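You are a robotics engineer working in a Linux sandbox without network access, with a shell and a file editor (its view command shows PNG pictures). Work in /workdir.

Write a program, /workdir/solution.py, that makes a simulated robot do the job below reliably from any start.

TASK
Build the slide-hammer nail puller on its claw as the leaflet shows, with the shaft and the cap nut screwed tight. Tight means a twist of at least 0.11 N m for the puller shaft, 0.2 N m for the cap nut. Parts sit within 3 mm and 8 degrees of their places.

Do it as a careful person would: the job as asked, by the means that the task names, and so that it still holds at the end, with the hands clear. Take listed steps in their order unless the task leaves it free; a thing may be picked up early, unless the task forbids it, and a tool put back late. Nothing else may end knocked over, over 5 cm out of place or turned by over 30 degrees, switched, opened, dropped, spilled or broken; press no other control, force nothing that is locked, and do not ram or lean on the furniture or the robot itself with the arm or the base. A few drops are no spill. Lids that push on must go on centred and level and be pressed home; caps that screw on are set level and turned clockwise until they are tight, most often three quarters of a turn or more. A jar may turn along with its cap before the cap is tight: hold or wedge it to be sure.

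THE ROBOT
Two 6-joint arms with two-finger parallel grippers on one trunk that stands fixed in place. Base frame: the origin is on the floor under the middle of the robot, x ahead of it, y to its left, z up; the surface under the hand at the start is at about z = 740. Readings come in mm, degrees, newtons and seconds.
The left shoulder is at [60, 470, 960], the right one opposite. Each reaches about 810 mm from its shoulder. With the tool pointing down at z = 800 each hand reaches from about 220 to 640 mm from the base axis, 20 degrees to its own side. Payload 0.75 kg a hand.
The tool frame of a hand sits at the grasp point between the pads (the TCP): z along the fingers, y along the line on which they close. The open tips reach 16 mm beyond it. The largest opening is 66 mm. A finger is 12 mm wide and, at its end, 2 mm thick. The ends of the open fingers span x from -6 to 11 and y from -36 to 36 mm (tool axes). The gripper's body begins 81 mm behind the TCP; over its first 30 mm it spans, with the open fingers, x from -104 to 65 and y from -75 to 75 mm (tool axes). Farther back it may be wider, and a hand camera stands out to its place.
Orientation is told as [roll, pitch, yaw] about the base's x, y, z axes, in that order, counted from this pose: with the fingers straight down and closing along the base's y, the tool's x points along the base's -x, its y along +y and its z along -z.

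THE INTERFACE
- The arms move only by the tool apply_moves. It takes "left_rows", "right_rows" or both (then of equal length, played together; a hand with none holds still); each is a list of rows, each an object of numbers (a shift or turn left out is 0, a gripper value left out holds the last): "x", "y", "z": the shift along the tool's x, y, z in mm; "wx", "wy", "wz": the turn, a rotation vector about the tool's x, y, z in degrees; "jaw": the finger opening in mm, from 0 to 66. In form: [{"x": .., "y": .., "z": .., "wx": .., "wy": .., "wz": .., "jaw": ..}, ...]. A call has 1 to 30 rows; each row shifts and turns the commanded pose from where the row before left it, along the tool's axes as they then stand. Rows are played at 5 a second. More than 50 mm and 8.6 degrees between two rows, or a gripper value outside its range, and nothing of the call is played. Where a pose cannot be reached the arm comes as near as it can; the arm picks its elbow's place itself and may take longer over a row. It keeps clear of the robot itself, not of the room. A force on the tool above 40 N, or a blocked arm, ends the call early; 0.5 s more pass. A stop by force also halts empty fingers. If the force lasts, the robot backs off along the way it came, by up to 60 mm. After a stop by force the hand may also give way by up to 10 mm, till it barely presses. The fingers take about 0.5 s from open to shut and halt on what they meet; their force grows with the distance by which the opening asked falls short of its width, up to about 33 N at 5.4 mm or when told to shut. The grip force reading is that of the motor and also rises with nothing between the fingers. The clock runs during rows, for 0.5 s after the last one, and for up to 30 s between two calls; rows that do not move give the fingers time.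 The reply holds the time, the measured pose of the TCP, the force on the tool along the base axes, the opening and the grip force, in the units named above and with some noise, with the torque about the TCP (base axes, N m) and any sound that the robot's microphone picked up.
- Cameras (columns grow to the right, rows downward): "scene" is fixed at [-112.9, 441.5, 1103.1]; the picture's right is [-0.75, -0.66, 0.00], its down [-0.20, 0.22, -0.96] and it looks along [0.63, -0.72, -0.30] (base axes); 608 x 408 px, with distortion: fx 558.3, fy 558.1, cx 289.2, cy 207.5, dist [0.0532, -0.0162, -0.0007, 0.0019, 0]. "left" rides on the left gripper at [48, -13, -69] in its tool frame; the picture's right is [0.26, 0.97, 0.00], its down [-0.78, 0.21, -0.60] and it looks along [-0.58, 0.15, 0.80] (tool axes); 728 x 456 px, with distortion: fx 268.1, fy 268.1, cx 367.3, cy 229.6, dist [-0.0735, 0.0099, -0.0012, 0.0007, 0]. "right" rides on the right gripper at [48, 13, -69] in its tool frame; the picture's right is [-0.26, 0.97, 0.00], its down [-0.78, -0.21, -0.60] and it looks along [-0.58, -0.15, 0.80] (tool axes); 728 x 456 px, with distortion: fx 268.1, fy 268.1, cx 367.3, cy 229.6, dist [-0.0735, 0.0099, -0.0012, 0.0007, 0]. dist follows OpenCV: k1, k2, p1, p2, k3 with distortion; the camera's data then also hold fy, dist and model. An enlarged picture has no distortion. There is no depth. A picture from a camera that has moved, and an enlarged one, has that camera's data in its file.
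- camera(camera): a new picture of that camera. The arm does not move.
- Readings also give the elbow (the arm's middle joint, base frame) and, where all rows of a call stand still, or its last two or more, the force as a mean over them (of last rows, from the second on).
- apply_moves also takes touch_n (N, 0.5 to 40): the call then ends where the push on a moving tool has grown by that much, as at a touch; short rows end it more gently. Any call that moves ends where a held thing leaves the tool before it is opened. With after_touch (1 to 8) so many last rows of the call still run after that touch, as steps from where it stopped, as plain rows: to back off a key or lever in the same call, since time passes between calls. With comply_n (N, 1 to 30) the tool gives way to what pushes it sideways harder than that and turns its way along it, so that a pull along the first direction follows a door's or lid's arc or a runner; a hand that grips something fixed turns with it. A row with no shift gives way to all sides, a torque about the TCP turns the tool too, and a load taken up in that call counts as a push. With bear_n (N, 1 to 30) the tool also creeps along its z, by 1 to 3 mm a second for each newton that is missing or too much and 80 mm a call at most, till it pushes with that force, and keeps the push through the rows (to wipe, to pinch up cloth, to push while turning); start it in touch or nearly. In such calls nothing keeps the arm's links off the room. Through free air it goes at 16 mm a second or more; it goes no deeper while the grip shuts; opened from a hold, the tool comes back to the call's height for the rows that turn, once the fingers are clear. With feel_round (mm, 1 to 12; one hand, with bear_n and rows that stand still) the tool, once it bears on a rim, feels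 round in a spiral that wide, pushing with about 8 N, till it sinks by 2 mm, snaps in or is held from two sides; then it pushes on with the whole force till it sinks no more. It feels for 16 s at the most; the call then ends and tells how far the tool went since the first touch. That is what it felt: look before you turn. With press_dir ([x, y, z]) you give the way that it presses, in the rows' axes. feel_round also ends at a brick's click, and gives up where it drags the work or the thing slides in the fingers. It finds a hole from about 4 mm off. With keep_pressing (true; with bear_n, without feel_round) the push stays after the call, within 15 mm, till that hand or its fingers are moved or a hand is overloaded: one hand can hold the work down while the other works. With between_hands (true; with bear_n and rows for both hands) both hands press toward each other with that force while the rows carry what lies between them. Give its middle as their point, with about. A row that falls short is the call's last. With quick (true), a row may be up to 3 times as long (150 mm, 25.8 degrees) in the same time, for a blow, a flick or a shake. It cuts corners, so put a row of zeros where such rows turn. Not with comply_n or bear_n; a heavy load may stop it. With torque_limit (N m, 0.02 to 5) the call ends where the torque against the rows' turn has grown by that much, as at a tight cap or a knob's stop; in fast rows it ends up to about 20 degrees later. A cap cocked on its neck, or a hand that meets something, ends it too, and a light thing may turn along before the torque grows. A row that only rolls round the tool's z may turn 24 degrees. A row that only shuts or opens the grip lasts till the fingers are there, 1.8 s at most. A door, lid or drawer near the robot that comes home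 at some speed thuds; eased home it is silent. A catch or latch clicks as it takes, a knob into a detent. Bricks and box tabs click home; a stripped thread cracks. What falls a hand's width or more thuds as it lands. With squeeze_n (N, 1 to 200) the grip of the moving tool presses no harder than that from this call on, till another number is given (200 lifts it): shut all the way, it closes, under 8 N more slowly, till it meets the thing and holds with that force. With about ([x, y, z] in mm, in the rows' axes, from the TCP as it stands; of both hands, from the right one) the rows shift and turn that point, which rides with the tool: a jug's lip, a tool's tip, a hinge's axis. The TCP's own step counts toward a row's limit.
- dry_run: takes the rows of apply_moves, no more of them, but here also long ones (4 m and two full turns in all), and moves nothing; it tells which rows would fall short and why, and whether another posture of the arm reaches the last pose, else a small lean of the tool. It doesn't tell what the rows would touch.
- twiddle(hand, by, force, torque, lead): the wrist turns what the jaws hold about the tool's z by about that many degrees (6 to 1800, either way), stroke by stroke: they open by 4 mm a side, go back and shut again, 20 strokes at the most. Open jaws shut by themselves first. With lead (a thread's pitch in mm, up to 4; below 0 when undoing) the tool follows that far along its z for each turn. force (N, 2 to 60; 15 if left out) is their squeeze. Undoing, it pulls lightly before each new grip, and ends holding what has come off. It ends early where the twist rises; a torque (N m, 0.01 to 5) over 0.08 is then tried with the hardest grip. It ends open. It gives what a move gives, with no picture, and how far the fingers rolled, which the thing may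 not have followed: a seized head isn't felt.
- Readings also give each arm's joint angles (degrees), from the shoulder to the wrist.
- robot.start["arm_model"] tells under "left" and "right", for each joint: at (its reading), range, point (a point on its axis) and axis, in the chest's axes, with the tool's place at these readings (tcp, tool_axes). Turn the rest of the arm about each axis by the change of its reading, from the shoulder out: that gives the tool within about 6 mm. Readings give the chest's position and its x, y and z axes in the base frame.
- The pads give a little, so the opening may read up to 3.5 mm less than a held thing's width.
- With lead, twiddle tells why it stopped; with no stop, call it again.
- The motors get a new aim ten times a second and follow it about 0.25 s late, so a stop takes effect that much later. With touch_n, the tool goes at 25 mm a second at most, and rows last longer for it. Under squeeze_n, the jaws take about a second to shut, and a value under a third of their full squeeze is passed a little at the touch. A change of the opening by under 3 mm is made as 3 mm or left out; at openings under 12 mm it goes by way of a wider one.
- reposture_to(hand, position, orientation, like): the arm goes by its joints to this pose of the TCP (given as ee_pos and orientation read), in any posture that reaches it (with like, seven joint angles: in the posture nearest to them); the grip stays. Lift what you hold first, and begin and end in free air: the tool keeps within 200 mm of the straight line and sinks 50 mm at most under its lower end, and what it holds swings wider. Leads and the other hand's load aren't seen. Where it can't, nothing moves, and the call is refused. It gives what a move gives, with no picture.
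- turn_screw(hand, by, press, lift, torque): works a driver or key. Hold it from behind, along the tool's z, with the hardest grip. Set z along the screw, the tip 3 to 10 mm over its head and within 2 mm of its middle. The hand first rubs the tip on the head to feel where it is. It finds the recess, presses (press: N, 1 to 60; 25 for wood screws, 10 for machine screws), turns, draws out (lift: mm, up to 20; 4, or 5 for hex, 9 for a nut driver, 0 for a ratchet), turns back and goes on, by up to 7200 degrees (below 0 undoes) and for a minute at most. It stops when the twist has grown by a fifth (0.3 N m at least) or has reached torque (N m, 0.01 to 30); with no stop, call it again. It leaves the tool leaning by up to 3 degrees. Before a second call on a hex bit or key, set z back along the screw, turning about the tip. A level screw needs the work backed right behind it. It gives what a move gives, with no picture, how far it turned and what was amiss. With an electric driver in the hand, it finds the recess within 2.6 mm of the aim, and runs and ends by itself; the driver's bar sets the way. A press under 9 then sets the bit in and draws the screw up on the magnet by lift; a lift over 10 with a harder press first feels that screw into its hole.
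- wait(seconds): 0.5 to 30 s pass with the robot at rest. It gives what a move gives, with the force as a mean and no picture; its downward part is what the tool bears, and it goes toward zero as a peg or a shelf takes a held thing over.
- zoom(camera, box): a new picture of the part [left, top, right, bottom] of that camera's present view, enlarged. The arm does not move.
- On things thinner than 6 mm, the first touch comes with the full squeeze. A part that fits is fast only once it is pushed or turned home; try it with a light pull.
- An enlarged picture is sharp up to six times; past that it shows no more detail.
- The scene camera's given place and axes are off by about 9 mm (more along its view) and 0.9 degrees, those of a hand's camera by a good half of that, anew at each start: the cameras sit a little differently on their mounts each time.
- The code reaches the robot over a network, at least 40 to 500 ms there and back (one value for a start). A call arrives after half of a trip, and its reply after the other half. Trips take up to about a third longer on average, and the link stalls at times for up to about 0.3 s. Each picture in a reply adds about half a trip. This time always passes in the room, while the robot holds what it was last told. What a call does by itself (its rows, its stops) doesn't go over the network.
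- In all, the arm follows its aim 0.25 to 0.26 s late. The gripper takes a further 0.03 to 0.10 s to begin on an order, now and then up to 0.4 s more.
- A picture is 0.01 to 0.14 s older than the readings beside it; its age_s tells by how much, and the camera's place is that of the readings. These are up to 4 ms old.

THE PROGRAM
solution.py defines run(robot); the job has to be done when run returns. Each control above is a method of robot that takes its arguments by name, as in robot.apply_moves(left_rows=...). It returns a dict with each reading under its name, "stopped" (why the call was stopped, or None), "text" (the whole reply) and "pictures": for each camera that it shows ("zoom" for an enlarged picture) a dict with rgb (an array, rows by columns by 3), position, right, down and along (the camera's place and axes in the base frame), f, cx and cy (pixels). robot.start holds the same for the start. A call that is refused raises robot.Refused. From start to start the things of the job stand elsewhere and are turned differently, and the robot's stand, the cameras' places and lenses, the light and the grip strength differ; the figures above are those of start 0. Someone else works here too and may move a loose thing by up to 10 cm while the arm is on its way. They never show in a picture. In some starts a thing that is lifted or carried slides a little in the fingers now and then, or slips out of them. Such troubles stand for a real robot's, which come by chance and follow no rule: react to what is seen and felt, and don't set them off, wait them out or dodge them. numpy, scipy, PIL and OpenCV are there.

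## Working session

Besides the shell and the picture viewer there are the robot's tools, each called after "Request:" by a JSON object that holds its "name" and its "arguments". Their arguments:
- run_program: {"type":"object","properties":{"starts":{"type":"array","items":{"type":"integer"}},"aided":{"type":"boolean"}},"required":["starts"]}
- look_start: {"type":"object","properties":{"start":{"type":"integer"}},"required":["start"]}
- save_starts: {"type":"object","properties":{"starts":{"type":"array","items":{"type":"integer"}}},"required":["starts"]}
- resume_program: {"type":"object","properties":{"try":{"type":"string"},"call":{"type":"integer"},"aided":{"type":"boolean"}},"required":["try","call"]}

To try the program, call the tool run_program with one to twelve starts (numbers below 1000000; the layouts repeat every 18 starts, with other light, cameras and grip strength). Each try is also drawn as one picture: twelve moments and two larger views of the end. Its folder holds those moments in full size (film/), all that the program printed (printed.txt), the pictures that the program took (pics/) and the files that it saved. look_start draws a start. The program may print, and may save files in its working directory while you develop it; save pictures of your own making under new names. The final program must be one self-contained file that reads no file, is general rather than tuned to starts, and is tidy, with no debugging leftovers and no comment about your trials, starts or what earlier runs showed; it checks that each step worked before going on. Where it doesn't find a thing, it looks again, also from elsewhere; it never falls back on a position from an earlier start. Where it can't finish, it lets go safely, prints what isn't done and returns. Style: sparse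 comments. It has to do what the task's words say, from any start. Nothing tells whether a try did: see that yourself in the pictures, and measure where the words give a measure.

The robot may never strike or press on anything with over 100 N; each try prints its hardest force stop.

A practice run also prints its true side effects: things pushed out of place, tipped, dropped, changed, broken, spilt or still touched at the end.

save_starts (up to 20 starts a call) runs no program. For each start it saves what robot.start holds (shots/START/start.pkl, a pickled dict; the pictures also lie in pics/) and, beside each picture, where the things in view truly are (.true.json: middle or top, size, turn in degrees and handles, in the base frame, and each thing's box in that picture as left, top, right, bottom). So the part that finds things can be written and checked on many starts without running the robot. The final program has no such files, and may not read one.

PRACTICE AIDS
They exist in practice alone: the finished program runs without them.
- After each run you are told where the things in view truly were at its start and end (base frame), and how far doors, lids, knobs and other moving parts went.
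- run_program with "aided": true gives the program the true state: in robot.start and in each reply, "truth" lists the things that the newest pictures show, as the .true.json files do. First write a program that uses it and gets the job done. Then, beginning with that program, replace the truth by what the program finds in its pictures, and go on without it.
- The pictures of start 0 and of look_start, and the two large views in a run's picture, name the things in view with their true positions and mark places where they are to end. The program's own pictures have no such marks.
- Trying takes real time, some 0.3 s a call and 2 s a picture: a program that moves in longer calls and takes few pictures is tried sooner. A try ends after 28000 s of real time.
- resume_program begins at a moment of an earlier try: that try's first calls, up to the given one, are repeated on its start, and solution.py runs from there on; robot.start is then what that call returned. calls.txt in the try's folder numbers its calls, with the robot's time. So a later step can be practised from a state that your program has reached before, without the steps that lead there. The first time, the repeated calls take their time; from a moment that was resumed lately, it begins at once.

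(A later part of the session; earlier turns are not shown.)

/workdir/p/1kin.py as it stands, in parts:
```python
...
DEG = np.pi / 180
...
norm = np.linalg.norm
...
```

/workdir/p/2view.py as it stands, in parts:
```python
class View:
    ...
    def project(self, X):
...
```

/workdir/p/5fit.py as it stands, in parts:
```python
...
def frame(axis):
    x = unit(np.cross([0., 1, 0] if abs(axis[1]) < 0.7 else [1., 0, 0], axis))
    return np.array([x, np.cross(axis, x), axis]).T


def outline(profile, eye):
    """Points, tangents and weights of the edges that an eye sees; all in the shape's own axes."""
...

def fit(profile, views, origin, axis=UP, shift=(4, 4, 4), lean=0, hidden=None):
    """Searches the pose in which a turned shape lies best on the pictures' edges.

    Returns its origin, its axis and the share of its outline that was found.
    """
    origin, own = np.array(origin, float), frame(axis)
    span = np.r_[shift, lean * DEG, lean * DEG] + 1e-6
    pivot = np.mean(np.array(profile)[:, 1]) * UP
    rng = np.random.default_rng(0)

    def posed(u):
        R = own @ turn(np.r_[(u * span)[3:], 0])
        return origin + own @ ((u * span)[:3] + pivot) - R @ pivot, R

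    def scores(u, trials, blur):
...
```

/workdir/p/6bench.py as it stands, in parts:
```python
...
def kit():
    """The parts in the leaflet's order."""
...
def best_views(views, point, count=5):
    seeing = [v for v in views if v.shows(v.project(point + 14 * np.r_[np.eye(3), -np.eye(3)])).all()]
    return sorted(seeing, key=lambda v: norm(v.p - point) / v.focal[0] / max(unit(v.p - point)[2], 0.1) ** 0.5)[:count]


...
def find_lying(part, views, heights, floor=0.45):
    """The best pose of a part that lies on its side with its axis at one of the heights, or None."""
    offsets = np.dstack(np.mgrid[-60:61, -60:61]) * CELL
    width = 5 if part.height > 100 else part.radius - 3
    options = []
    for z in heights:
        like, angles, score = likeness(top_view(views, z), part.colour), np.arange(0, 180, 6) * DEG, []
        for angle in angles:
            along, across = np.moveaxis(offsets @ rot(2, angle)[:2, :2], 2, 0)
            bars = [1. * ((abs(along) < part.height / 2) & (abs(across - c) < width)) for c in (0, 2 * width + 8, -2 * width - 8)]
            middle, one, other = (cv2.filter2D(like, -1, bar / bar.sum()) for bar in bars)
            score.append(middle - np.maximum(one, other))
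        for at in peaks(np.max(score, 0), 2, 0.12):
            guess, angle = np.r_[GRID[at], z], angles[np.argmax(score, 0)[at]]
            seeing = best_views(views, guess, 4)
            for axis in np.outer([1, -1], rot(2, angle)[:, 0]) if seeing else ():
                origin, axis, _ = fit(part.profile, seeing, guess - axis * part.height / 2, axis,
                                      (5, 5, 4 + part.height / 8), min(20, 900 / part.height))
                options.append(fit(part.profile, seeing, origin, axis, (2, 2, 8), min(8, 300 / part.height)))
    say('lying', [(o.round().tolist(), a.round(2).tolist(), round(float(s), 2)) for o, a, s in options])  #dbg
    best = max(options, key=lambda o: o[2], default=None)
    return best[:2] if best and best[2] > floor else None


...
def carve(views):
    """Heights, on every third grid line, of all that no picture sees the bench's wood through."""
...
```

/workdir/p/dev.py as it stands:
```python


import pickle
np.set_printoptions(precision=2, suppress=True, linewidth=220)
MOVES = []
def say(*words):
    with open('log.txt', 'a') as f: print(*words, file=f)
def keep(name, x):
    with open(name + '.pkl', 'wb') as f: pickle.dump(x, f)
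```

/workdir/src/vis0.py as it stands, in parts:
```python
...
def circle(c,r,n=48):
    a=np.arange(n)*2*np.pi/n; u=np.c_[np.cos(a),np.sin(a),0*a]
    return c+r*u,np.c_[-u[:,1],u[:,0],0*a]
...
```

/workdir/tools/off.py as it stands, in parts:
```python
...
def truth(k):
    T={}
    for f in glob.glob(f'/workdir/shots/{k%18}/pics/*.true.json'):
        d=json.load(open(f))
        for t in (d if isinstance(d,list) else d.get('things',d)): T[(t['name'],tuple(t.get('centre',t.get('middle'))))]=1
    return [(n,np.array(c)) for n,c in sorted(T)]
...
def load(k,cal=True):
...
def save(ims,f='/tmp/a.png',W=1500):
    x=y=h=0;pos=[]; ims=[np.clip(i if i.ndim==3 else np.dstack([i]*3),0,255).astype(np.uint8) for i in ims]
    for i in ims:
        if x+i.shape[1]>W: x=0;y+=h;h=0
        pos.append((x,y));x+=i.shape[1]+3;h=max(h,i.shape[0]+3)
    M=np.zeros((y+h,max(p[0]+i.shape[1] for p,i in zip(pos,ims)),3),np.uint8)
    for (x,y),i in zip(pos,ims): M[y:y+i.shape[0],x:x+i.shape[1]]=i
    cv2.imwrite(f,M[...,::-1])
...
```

View /tmp/a.png

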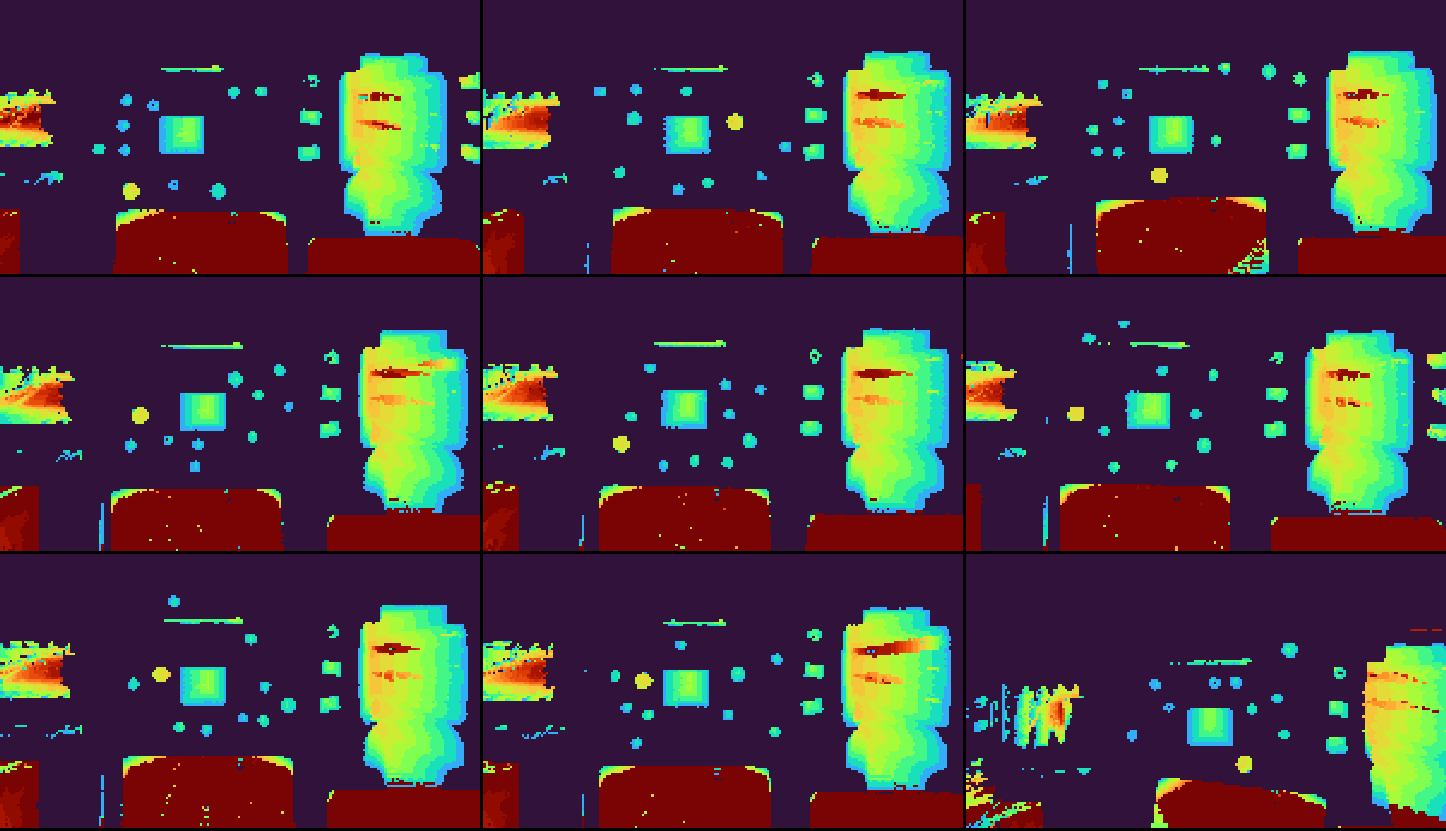

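```bash
cd /workdir; python - <<'E'
s=open('p/5fit.py').read()
s=s.replace("lean=0, hidden","lean=(0, 0), hidden").replace("np.r_[shift, lean * DEG, lean * DEG]","np.r_[shift, np.multiply(lean, DEG)]")
open('p/5fit.py','w').write(s)
s=open('p/6bench.py').read()
s=s.replace("""(5, 5, 4 + part.height / 8), min(20, 900 / part.height))
                options.append(fit(part.profile, seeing, origin, axis, (2, 2, 8), min(8, 300 / part.height)))""",
"""(1, 4, 4 + part.height / 9), (min(25, 900 / part.height), 0))
                options.append(fit(part.profile, seeing, origin, axis, (1, 2, 8), (min(8, 250 / part.height), 0.6)))""")
open('p/6bench.py','w').write(s)
s=open('tools/off.py').read()
s+='''
def draw(v,items,reach=None,px=360,at=None):
    im=v.rgb; x0=y0=0; sc=1
    if reach:
        c=v.project(at); d=reach*v.focal[0]/norm(at-v.p); sc=px/(2*d); x0,y0=c-d
        im=cv2.warpAffine(im,np.array([[sc,0,-x0*sc],[0,sc,-y0*sc]]),(px,px),flags=cv2.INTER_CUBIC)
    im=np.ascontiguousarray((255*(im/255.)**.7).astype(np.uint8))
    for (prof,o,a),col in zip(items,[(0,255,0),(255,0,255),(0,200,255)]):
        R=frame(a); X,T,w=outline(prof,(v.p-o)@R)
        for u in (v.project(o+X@R.T)-[x0,y0])*sc: cv2.circle(im,(int(u[0]*16),int(u[1]*16)),12,col,-1,cv2.LINE_AA,4)
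    return im
'''
open('tools/off.py','w').write(s)
E
cat > /tmp/t.py <<'E'
exec(open('/workdir/tools/off.py').read())
ims=[]
for k in [0,3,9,11,15]:
    arms,views=load(k); parts=kit(); T=truth(k); sh=parts[0]
    L=find_lying(sh,views,[760]); H=carve(views); print([c for n,c in T if n=='puller shaft'],[H[int((c[0]-120)/6)-3:int((c[0]-120)/6)+4,int((c[1]+600)/6)-2:int((c[1]+600)/6)+3].max() for n,c in T if n=='tote end'])
    if k in(3,9):
        for v in best_views(views,L[0]+L[1]*115,3): ims.append(draw(v,[(sh.profile,*L)],125,490,L[0]+L[1]*115))
save(ims)
E
python /tmp/t.py
```

```text
lying [([282.0, -279.0, 760.0], [0.04, 1.0, 0.0], 0.48), ([295.0, -47.0, 759.0], [-0.03, -1.0, 0.0], 0.49), ([182.0, 418.0, 761.0], [0.08, 1.0, -0.0], 0.18), ([183.0, 628.0, 761.0], [0.06, -1.0, -0.0], 0.16)]
[array([ 286., -161.,  760.])] [np.float64(930.0), np.float64(740.0)]
lying [([283.0, -224.0, 760.0], [0.03, 1.0, 0.0], 0.43), ([285.0, 7.0, 760.0], [-0.01, -1.0, -0.0], 0.46), ([198.0, 258.0, 760.0], [-0.06, 1.0, -0.0], 0.15), ([179.0, 494.0, 762.0], [0.05, -1.0, -0.0], 0.2)]
[array([ 286., -111.,  760.])] [np.float64(920.0), np.float64(740.0)]
lying [([277.0, -276.0, 760.0], [0.05, 1.0, 0.0], 0.44), ([284.0, -46.0, 760.0], [-0.0, -1.0, 0.0], 0.46), ([184.0, 443.0, 761.0], [0.05, 1.0, 0.0], 0.19), ([186.0, 666.0, 761.0], [0.05, -1.0, -0.0], 0.15)]
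[array([ 286., -161.,  760.])] [np.float64(920.0), np.float64(740.0)]
lying [([276.0, -224.0, 760.0], [0.04, 1.0, -0.0], 0.41), ([281.0, 4.0, 760.0], [-0.0, -1.0, -0.0], 0.46), ([704.0, 261.0, 760.0], [0.01, 1.0, -0.0], 0.44), ([712.0, 474.0, 760.0], [-0.03, -1.0, 0.0], 0.49)]
[array([ 286., -111.,  760.])] [np.float64(910.0), np.float64(740.0)]
lying [([381.0, -123.0, 758.0], [0.03, 1.0, 0.01], 0.44), ([391.0, 107.0, 760.0], [-0.02, -1.0, -0.0], 0.45), ([797.0, 324.0, 759.0], [-0.01, 1.0, 0.0], 0.42), ([796.0, 554.0, 759.0], [0.0, -1.0, -0.0], 0.44)]
[array([386., -11., 760.])] [np.float64(920.0), np.float64(810.0)]
```

View /tmp/a.png

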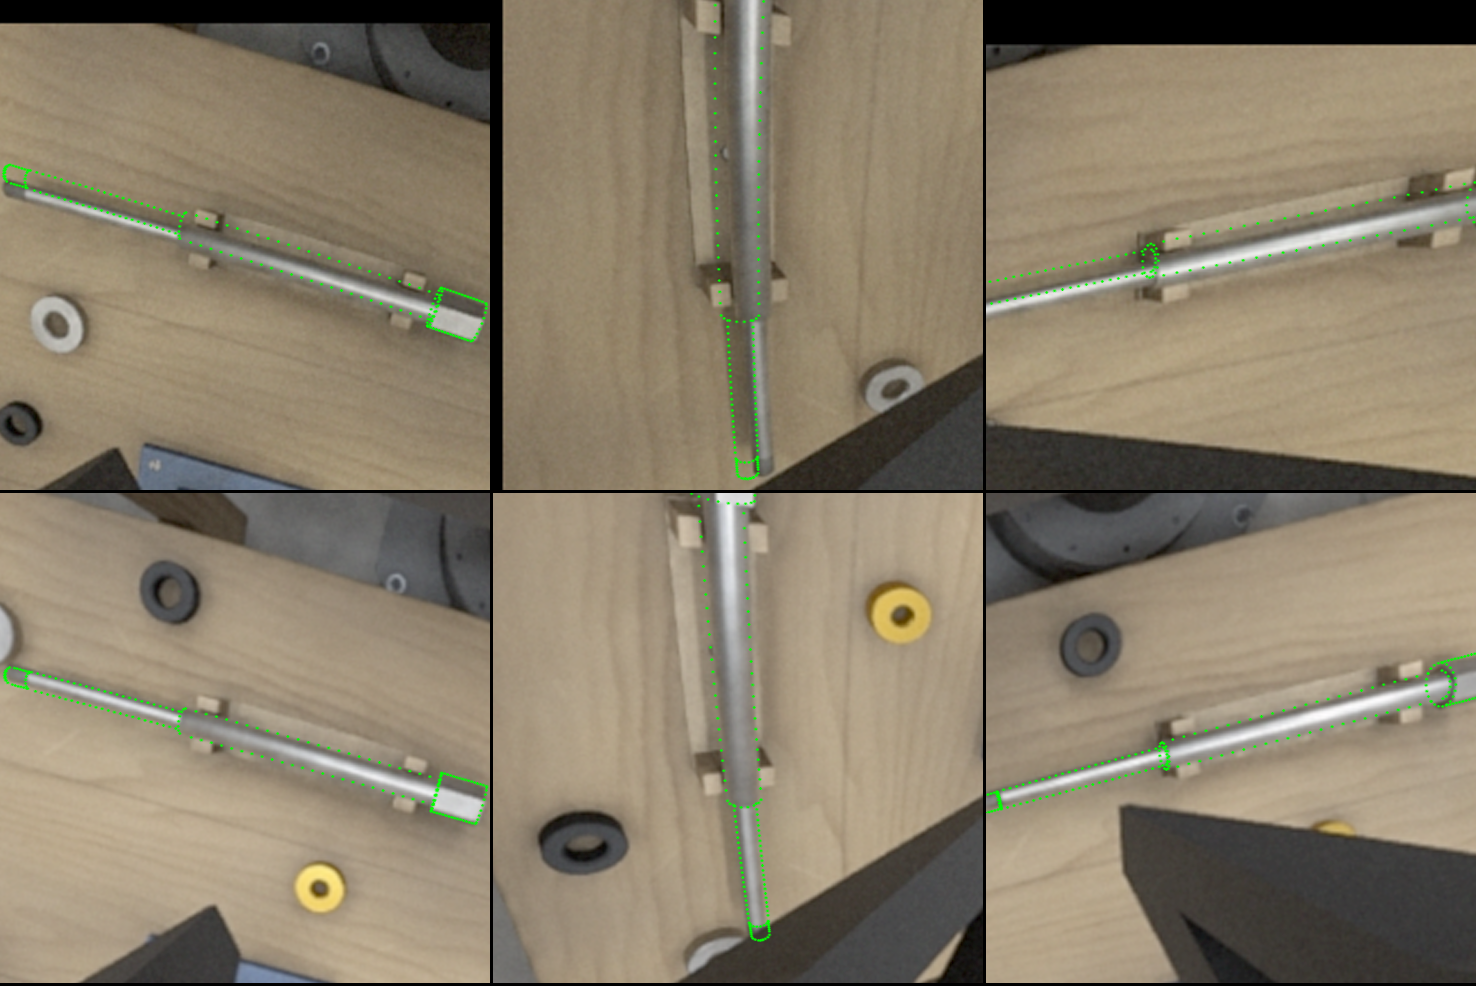

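```bash
cd /workdir; ls -la p tools src; wc -l p/*.py; cat p/1kin.py p/2view.py
```

```text
p:
total 52
drwxr-xr-x  2 agent agent 4096 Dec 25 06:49 .
drwxr-xr-x 10 agent agent 4096 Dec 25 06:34 ..
-rw-r--r--  1 agent agent 2755 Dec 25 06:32 1kin.py
-rw-r--r--  1 agent agent 2518 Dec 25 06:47 2view.py
-rw-r--r--  1 agent agent 7121 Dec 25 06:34 3arm.py
-rw-r--r--  1 agent agent 5496 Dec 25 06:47 4cal.py
-rw-r--r--  1 agent agent 4002 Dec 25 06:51 5fit.py
-rw-r--r--  1 agent agent 8280 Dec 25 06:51 6bench.py
-rw-r--r--  1 agent agent  243 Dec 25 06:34 dev.py

src:
total 60
drwxr-xr-x  2 agent agent 4096 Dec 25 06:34 .
drwxr-xr-x 10 agent agent 4096 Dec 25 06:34 ..
-rw-r--r--  1 agent agent 6858 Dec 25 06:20 arm1.py
-rw-r--r--  1 agent agent  929 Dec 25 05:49 e2.py
-rw-r--r--  1 agent agent 1196 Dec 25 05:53 e3.py
-rw-r--r--  1 agent agent  684 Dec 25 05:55 e4.py
-rw-r--r--  1 agent agent  876 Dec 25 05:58 e5.py
-rw-r--r--  1 agent agent 1258 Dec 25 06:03 e6.py
-rw-r--r--  1 agent agent 2718 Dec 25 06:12 e7.py
-rw-r--r--  1 agent agent 1748 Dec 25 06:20 e8.py
-rw-r--r--  1 agent agent 1287 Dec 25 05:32 e_cal.py
-rw-r--r--  1 agent agent 3403 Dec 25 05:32 kin0.py
-rw-r--r--  1 agent agent 1635 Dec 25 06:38 s1.py
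-rw-r--r--  1 agent agent 2193 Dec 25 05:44 vis0.py

tools:
total 40
drwxr-xr-x  2 agent agent 4096 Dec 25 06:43 .
drwxr-xr-x 10 agent agent 4096 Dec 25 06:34 ..
-rw-r--r--  1 agent agent  149 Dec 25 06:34 b.sh
-rw-r--r--  1 agent agent 3840 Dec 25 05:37 ba.py
-rw-r--r--  1 agent agent 2871 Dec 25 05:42 fitk.py
-rw-r--r--  1 agent agent  201 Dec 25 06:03 last.sh
-rw-r--r--  1 agent agent  574 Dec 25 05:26 lay.py
-rw-r--r--  1 agent agent  661 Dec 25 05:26 mont.py
-rw-r--r--  1 agent agent 2371 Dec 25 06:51 off.py
-rw-r--r--  1 agent agent 1301 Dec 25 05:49 rect.py
   88 p/1kin.py
   50 p/2view.py
  150 p/3arm.py
  101 p/4cal.py
   82 p/5fit.py
  158 p/6bench.py
    9 p/dev.py
  638 total
"""Builds the slide-hammer nail puller on its claw. Lengths are in mm, in the base frame."""
import itertools

import cv2
import numpy as np
from scipy import ndimage, sparse
from scipy.optimize import least_squares, linear_sum_assignment
from scipy.sparse.csgraph import connected_components
from scipy.spatial.transform import Rotation

DEG = np.pi / 180
UP = np.array([0., 0., 1.])
TABLE = 740.
UPPER_ARM, FOREARM, HAND, CRANK = np.hypot(300, 60), 300., 199.7, np.arctan2(60, 300)
norm = np.linalg.norm


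class Trouble(Exception):
    """A step did not work out."""


# ---------------------------------------------------------------- geometry

def rot(axis, angle):
    angle = np.asarray(angle, float)
    i, j = (axis + 1) % 3, (axis + 2) % 3
    R = np.zeros(angle.shape + (3, 3))
    R[..., axis, axis] = 1
    R[..., i, i] = R[..., j, j] = np.cos(angle)
    R[..., j, i] = np.sin(angle)
    R[..., i, j] = -np.sin(angle)
    return R


def turn(vector):
    return Rotation.from_rotvec(vector).as_matrix()


def rotvec(R):
    return Rotation.from_matrix(R).as_rotvec()


def inv(R):
    return np.swapaxes(R, -1, -2)


def unit(v):
    return v / np.maximum(norm(v, axis=-1, keepdims=True), 1e-12)


def wrap(angle):
    return (angle + np.pi) % (2 * np.pi) - np.pi


def heading(v):
    return np.arctan2(v[1], v[0]) / DEG


def tool(azimuth, tilt, roll=0):
    """Tool axes with the fingers leaning from straight down by tilt toward azimuth."""
    return rot(2, azimuth * DEG) @ rot(1, (180 - tilt) * DEG) @ rot(2, roll * DEG)


def chain(q):
    """TCP, tool axes, wrist and elbow, counted from the shoulder."""
    q = np.moveaxis(q, -1, 0)
    swing = rot(2, q[0])
    elbow = (swing @ rot(1, q[1] + CRANK))[..., 2] * UPPER_ARM
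    fore = swing @ rot(1, q[1] + q[2])
    wrist = elbow + fore[..., 2] * FOREARM
    R = fore @ rot(2, q[3]) @ rot(1, q[4]) @ rot(2, q[5])
    return wrist + R[..., 2] * HAND, R, wrist, elbow


def unchain(p, R, bend):
    """Joint angles with the wrist bent to the given side; NaN where out of reach."""
    w = p - R[..., 2] * HAND
    d = norm(w, axis=-1)
    d = np.where((d > 150) & (d < UPPER_ARM + FOREARM - 4), d, np.nan)
    q0 = np.arctan2(w[..., 1], w[..., 0])
    chord = np.arctan2(np.hypot(w[..., 0], w[..., 1]), w[..., 2])
    q1 = chord - np.arccos((UPPER_ARM ** 2 + d * d - FOREARM ** 2) / (2 * UPPER_ARM * d)) - CRANK
    pitch = chord + np.arccos((FOREARM ** 2 + d * d - UPPER_ARM ** 2) / (2 * FOREARM * d))
    M = inv(rot(2, q0) @ rot(1, pitch)) @ R
    q3 = np.arctan2(bend * M[..., 1, 2], bend * M[..., 0, 2])
    q4 = bend * np.arccos(np.clip(M[..., 2, 2], -1, 1))
    q5 = np.arctan2(bend * M[..., 2, 1], -bend * M[..., 2, 0])
    return np.stack([q0, q1, pitch - q1, q3, q4, q5], -1)


class View:
    """A picture together with the place and axes of its camera."""

    def __init__(self, picture):
        self.rgb = picture['rgb']
        self.size = np.array(self.rgb.shape[1::-1])
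        self.focal = np.array([picture['f'], picture.get('fy', picture['f'])])
        self.centre = np.array([picture['cx'], picture['cy']])
        self.dist = np.array(picture.get('dist', [0.] * 5), float)
        self.p = np.array(picture['position'], float)
        self.R = turn(rotvec(np.array([picture[k] for k in ('right', 'down', 'along')]).T))
        self.free = np.ones(self.rgb.shape[:2], np.uint8)
        self.fields = {}

    def project(self, X):
        Y = (np.asarray(X, float) - self.p) @ self.R
        n = Y[..., :2] / np.maximum(Y[..., 2:], 1e-3)
        if self.dist.any():
            x, y, k = n[..., 0], n[..., 1], self.dist
            r = np.minimum(x * x + y * y, 6)
            g = 1 + r * (k[0] + r * (k[1] + r * k[4]))
            n = np.stack([x * g + 2 * k[2] * x * y + k[3] * (r + 2 * x * x),
                          y * g + 2 * k[3] * x * y + k[2] * (r + 2 * y * y)], -1)
        return np.clip(n * self.focal + self.centre, -1e4, 1e4)

    def undistort(self, uv):
        K = np.array([[self.focal[0], 0, self.centre[0]], [0, self.focal[1], self.centre[1]], [0, 0, 1]])
        uv = np.array(uv, float).reshape(-1, 1, 2)
        return cv2.undistortPointsIter(uv, K, self.dist, None, None, (3, 30, 1e-9))[:, 0]

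    def sample(self, uv, image):
        flat = uv.reshape(-1, 2).astype(np.float32)
        rows = np.resize(flat, (len(flat) // 1024 + 1, 1024, 2))
        out = cv2.remap(image, rows, None, cv2.INTER_LINEAR)
        return out.reshape((-1,) + image.shape[2:])[:len(flat)].reshape(uv.shape[:-1] + image.shape[2:])

    def shows(self, uv):
        return np.all((uv > 2) & (uv < self.size - 3), -1) & (self.sample(uv, self.free) > 0)

    def edges(self, blur):
        """Squared colour contrast per pixel, as a vector at twice the angle of the edge's normal."""
        blur = 0.8 * 1.4 ** round(np.log(max(blur, 0.8) / 0.8) / np.log(1.4))
        if blur not in self.fields:
            tone = cv2.GaussianBlur(16 * np.sqrt(self.rgb.astype(np.float32) + 4), (0, 0), blur)
            gy, gx = (g * np.float32(2.5 * blur) for g in np.gradient(tone, axis=(0, 1)))
            self.fields = dict(list(self.fields.items())[-1:])
            self.fields[blur] = np.dstack([np.sum(gx * gx - gy * gy, 2), np.sum(2 * gx * gy, 2)])
        return self.fields[blur]
```

```bash
cd /workdir; cat p/3arm.py p/4cal.py
```

```text
# ---------------------------------------------------------------- arms

class Arm:
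    """One arm. Poses are true ones: the readings corrected by the calibrated errors."""

    def __init__(self, robot, name):
        self.robot, self.name, self.reply = robot, name, robot.start
        self.side = 1 if name == 'left' else -1
        self.sign = np.array([-1., 1, 1, -1, 1, -1]) if name == 'left' else np.ones(6)
        model = robot.start['arm_model'][name]
        self.shoulder = np.round(robot.start['chest position']) + model['point'][1]
        self.limits = np.sort(np.delete(model['range'], 2, 0) * self.sign[:, None], 1) * DEG
        self.lens = View(robot.start['pictures'][name])
        self.mounts = []
        self.note_mount(self.lens)
        self.errors = np.zeros(18)  # joint zeros; shift and turn of the shoulder; of the camera
        self.jaw, self.load = 66., None
        self.resync()

    def get(self, what):
        return np.array(self.reply[f'{self.name}_{what}'], float)

    def read_pose(self):
        R = Rotation.from_euler('xyz', self.get('orientation'), degrees=True).as_matrix()
        return self.get('ee_pos'), R @ np.diag([-1., 1, -1])

    def joints(self, pose=None):
        """Joint angles, refined by the finer reading of the pose."""
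        p, R = pose or self.read_pose()
        rough = np.delete(self.get('joint angles'), 2) * self.sign * DEG

        def misfit(q):
            a, A = chain(q)[:2]
            return np.r_[(a + self.shoulder - p) / 0.1, rotvec(A @ R.T) / (0.05 * DEG), (q - rough) / (0.2 * DEG)]
        return least_squares(misfit, rough, method='lm').x

    def resync(self):
        self.sent = self.read_pose()
        self.q = self.joints()
        self.goal, self.sense, self.bias = self.q.copy(), np.zeros(6), np.zeros(6)

    def links(self, q, errors=None):
        errors = self.errors if errors is None else errors
        p, R, wrist, elbow = chain(q + errors[:6] * DEG)
        base, B = self.shoulder + errors[6:9], turn(errors[9:12] * DEG)
        return base + p @ B.T, B @ R, base + wrist @ B.T, base + elbow @ B.T

    def pose(self):
        return self.links(self.q)[:2]

    def aimed(self):
        return self.links(self.goal)[:2]

    def solve(self, p, R, bend=1):
        B = turn(self.errors[9:12] * DEG)
        return unchain((p - self.shoulder - self.errors[6:9]) @ B, B.T @ R, bend) - self.errors[:6] * DEG

    def usable(self, q):
        """Inside the joint ranges, and neither elbow nor wrist near to straight."""
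        inside = np.all((q > self.limits[:, 0] + 4 * DEG) & (q < self.limits[:, 1] - 4 * DEG), -1)
        return inside & (abs(q[..., 4]) > 11 * DEG) & (q[..., 2] > 30 * DEG)

    def note_mount(self, view):
        p, R = self.read_pose()
        self.mounts.append(np.r_[(view.p - p) @ R, rotvec(R.T @ view.R)])
        self.mount = np.median(self.mounts, 0)

    def camera_on(self, p, R, errors=None):
        errors = self.errors if errors is None else errors
        return p + R @ (self.mount[:3] + errors[12:15]), R @ turn(errors[15:] * DEG) @ turn(self.mount[3:])

    def camera(self, q, errors=None):
        return self.camera_on(*self.links(q, errors)[:2], errors)

    def adopt(self, view):
        """Gives a fresh picture its joint angles and its true camera pose."""
        R = view.R @ turn(self.mount[3:]).T
        view.arm, view.q = self, self.joints((view.p - R @ self.mount[:3], R))
        view.p, view.R = self.camera(view.q)
        return view

    def picture(self):
        return self.adopt(View(self.robot.camera(camera=self.name)['pictures'][self.name]))

    def zoom(self, point, reach):
        """An enlarged picture of all within reach of the point."""
        self.lens.p, self.lens.R = self.camera(self.q)
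        uv = self.lens.project(point + reach * np.r_[np.eye(3), -np.eye(3)])
        half = np.maximum(np.ptp(uv, axis=0) / 2, 20)
        half = min(max(half / self.lens.size), 0.45) * self.lens.size
        middle = np.clip(self.lens.project(point), half + 1, self.lens.size - half - 1)
        box = [int(v) for v in np.r_[middle - half, middle + half]]
        self.q = (view := self.adopt(View(self.robot.zoom(camera=self.name, box=box)['pictures']['zoom']))).q
        return view

    def lag(self, q, sense):
        """How far the command has to lead each joint against its weight and friction."""
        elbow = np.sin(q[1] + CRANK) * UPPER_ARM
        wrist = elbow + np.sin(q[1] + q[2]) * FOREARM
        weight = 9.81e-3 * (0.86 * elbow + 1.2 * wrist + 64 * np.sin(q[1] + q[2] + q[4]))
        high = np.array([.13, 1.05 - .1 * weight, .38, .35, 0, .25])
        low = np.array([-.13, .78 - .25 * weight, -.38, -.05, -.35, -.4])
        return ((high + low) / 2 + sense * (high - low) / 2) * DEG

    def follow(self, path, jaw=None, hold=1, **options):
        """Plays a path of joint angles. Returns why it was stopped, if it was."""
        commands = []
        for q in path:
            self.sense = np.clip(self.sense + (q - self.goal) / (0.08 * DEG), -1, 1)
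            self.goal = q
            commands.append(q + self.lag(q, self.sense) + self.bias)
        rows = []
        for q in commands + commands[-1:] * hold:
            p, R = chain(q)[:2]
            p = p + self.shoulder
            a, A = self.sent
            step = np.r_[(p - a) @ A, rotvec(A.T @ R) / DEG]
            parts = int(max(norm(step[:3]) / 49, norm(step[3:]) / 8.5)) + 1
            for k in range(parts):
                shift = step[:3] @ turn(step[3:] * DEG * k / parts)
                rows.append(dict(zip(('x', 'y', 'z', 'wx', 'wy', 'wz'), (np.r_[shift, step[3:]] / parts).tolist())))
            self.sent = p, R
        if jaw is not None:
            self.jaw = rows[0]['jaw'] = float(jaw)
        for i in range(0, len(rows), 30):
            self.reply = self.robot.apply_moves(**{self.name + '_rows': rows[i:i + 30]}, **options)
            if self.reply['stopped']:
                say(self.name, 'arm', self.reply['stopped'])
                self.resync()
                return self.reply['stopped']
        self.q = self.joints()
        MOVES.append((self.name, self.reply['time'], commands[-1], self.goal, self.q, self.sense.copy(), self.get('wrist_force'), self.get('wrist_torque'), self.get('opening')))  #dbg
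        return None

    def spaced(self, corners, mm=40, degrees=7.5):
        """A joint path through the corners, in rows that start and end gently."""
        fine = np.concatenate([np.linspace(a, b, 40) for a, b in zip([self.goal] + corners, corners)])
        p, R = chain(fine)[:2]
        cost = np.maximum(norm(np.diff(p, axis=0), axis=1) / mm, norm(rotvec(inv(R[:-1]) @ R[1:]), axis=1) / (degrees * DEG))
        along = np.r_[0, np.cumsum(np.maximum(cost, abs(np.diff(fine, axis=0)).max(1) / (12 * DEG)) + 1e-9)]
        n = int(along[-1]) + 2
        speed = np.minimum(np.minimum(np.arange(n) + 1, n - np.arange(n)), 2)
        marks = np.cumsum(speed) / speed.sum() * along[-1]
        return np.stack([np.interp(marks, along, column) for column in fine.T], 1)


def say(*words):
    print(*words)


# ---------------------------------------------------------------- calibration

def mask_fingers(views):
    """Marks what the open fingers leave free: they are dark in most of a hand's pictures."""
    grey = np.median([cv2.cvtColor(v.rgb, cv2.COLOR_RGB2GRAY) for v in views], 0)
    dark = ndimage.binary_opening(grey < 0.55 * np.median(grey[:len(grey) // 4]), iterations=2)
    return (~ndimage.binary_dilation(ndimage.binary_closing(np.pad(dark, 9, 'edge'), iterations=8)[9:-9, 9:-9],
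                                     iterations=6)).astype(np.uint8)


def feature_tracks(views):
    """Picture number, point number and undistorted place of features seen three times or more."""
    sift = cv2.SIFT_create(1800, contrastThreshold=0.01, enable_precise_upscale=True)
    places, looks = [], []
    for v in views:
        keys, look = sift.detectAndCompute(cv2.cvtColor(v.rgb, cv2.COLOR_RGB2GRAY), v.free)
        places.append(v.undistort([k.pt for k in keys]))
        looks.append(np.sqrt(look / look.sum(1, keepdims=True)))
    first = np.cumsum([0] + [len(p) for p in places])
    links = []
    for i, j in itertools.combinations(range(len(views)), 2):
        like = looks[i] @ looks[j].T
        a, b = np.arange(len(like)), like.argmax(1)
        best, mutual = like[a, b], like.argmax(0)[b] == a
        like[a, b] = 0
        good = mutual & (1 - best < 0.6 * (1 - like.max(1)))
        a, b = a[good], b[good]
        if len(a) < 20:
            continue
        E, kept = cv2.findEssentialMat(places[i][a], places[j][b], np.eye(3), cv2.RANSAC, 0.999, 0.003)
        if E is None or E.shape != (3, 3) or kept.sum() < 18:
            continue
        if min(norm(rotvec(R @ views[i].R.T @ views[j].R)) for R in cv2.decomposeEssentialMat(E)[:2]) < 14 * DEG:
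            links.append(np.c_[a + first[i], b + first[j]][kept[:, 0] > 0])
    if not links:
        raise Trouble('the pictures of the bench do not match')
    links = np.concatenate(links).T
    point = connected_components(sparse.coo_matrix((np.ones(links.shape[1]), links), (first[-1],) * 2), False)[1]
    view = np.repeat(np.arange(len(views)), np.diff(first))
    count = np.bincount(point)
    distinct = np.bincount(np.unique(np.c_[point, view], axis=0)[:, 0])
    good = ((count >= 3) & (count == distinct))[point]
    return view[good], np.unique(point[good], return_inverse=True)[1], np.concatenate(places)[good]


def blocks(values, columns, width):
    """A sparse matrix with one small block in each block row."""
    n, rows, cols = values.shape
    return sparse.bsr_matrix((values, columns, np.arange(n + 1)), (n * rows, width * cols)).tocsr()


def calibrate(arms, views):
    """Bundle adjustment of both arms' joint zeros, shoulder poses and camera mounts."""
    view, point, seen = feature_tracks(views)
    n, m = len(views), point.max() + 1
    spread = np.r_[np.tile(np.repeat([1, 2.5, 1.5, .3, 5, .7], 3), 2), np.tile(np.repeat([.25, .04], 3), n)]
    x = np.r_[arms[0].errors, arms[1].errors, np.zeros(6 * n)]

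    def cameras(x):
        errors = dict(zip(arms, x[:36].reshape(2, 18)))
        P, R = map(np.array, zip(*(v.arm.camera(v.q, errors[v.arm]) for v in views)))
        slip = x[36:].reshape(n, 6)
        return P + slip[:, :3], turn(slip[:, 3:] * DEG) @ R

    def per_point(values):
        total = np.zeros((m,) + values.shape[1:])
        np.add.at(total, point, values)
        return total

    P, R = cameras(x)
    moved = (cameras(x + 0.01 * step) for step in np.eye(len(x))[:36])
    basis = np.c_[np.array([np.c_[p - P, rotvec(r @ inv(R)) / DEG].ravel() / 0.01 for p, r in moved]).T, np.eye(6 * n)]
    rays = unit(np.einsum('nij,nj->ni', R[view], np.c_[seen, np.ones(len(seen))]))
    across = np.eye(3) - rays[:, :, None] * rays[:, None]
    X = np.linalg.solve(per_point(across) + 1e-6 * np.eye(3), per_point(across @ P[view, :, None]))[..., 0]
    sound = (np.linalg.eigvalsh(per_point(across))[:, 0] > 0.03)[point]
    for step in range(28):
        arm = X[point] - P[view]
        Y = np.einsum('nji,nj->ni', R[view], arm)
        sound &= (per_point(1. * (Y[:, 2] < 60)) == 0)[point]
        Y[:, 2] = np.maximum(Y[:, 2], 60)
        miss = (Y[:, :2] / Y[:, 2:] - seen) * views[0].focal
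        weight = sound / np.hypot(1, norm(miss, axis=1) / max(0.5, 20 * 0.75 ** step)) / 0.4
        J = np.concatenate([np.broadcast_to(np.eye(2), (len(Y), 2, 2)), -Y[:, :2, None] / Y[:, 2:, None]], 2)
        J = J @ inv(R[view]) * (weight * views[0].focal[0] / Y[:, 2])[:, None, None]
        A, B = blocks(np.concatenate([-J, np.cross(J, arm[:, None]) * DEG], 2), view, n), blocks(J, point, m)
        V = blocks(np.linalg.inv(per_point(inv(J) @ J) + 1e-4 * np.eye(3)), np.arange(m), m)
        W, e = A.T @ B, (miss * weight[:, None]).ravel()
        S, g = (A.T @ A - W @ V @ W.T).toarray(), A.T @ e - W @ (V @ (B.T @ e))
        dx = -np.linalg.solve(basis.T @ S @ basis + np.diag(spread ** -2), basis.T @ g + x / spread ** 2)
        X -= (V @ (B.T @ e + W.T @ (basis @ dx))).reshape(m, 3)
        x += dx
        P, R = cameras(x)
    arms[0].errors, arms[1].errors = x[:18], x[18:36]
    for v, p, r in zip(views, P, R):
        v.p, v.R = p, r
    support = np.bincount(view, sound & (norm(miss, axis=1) < 1), n)
    say('calibration', support.astype(int), np.median(norm(miss, axis=1)).round(2), 'slip', x[36:].reshape(n, 6).std(0), '\n', x[:18], '\n', x[18:36])  #dbg
    return all(sum(s > 25 for s, v in zip(support, views) if v.arm is a) >= 7 for a in arms)
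```

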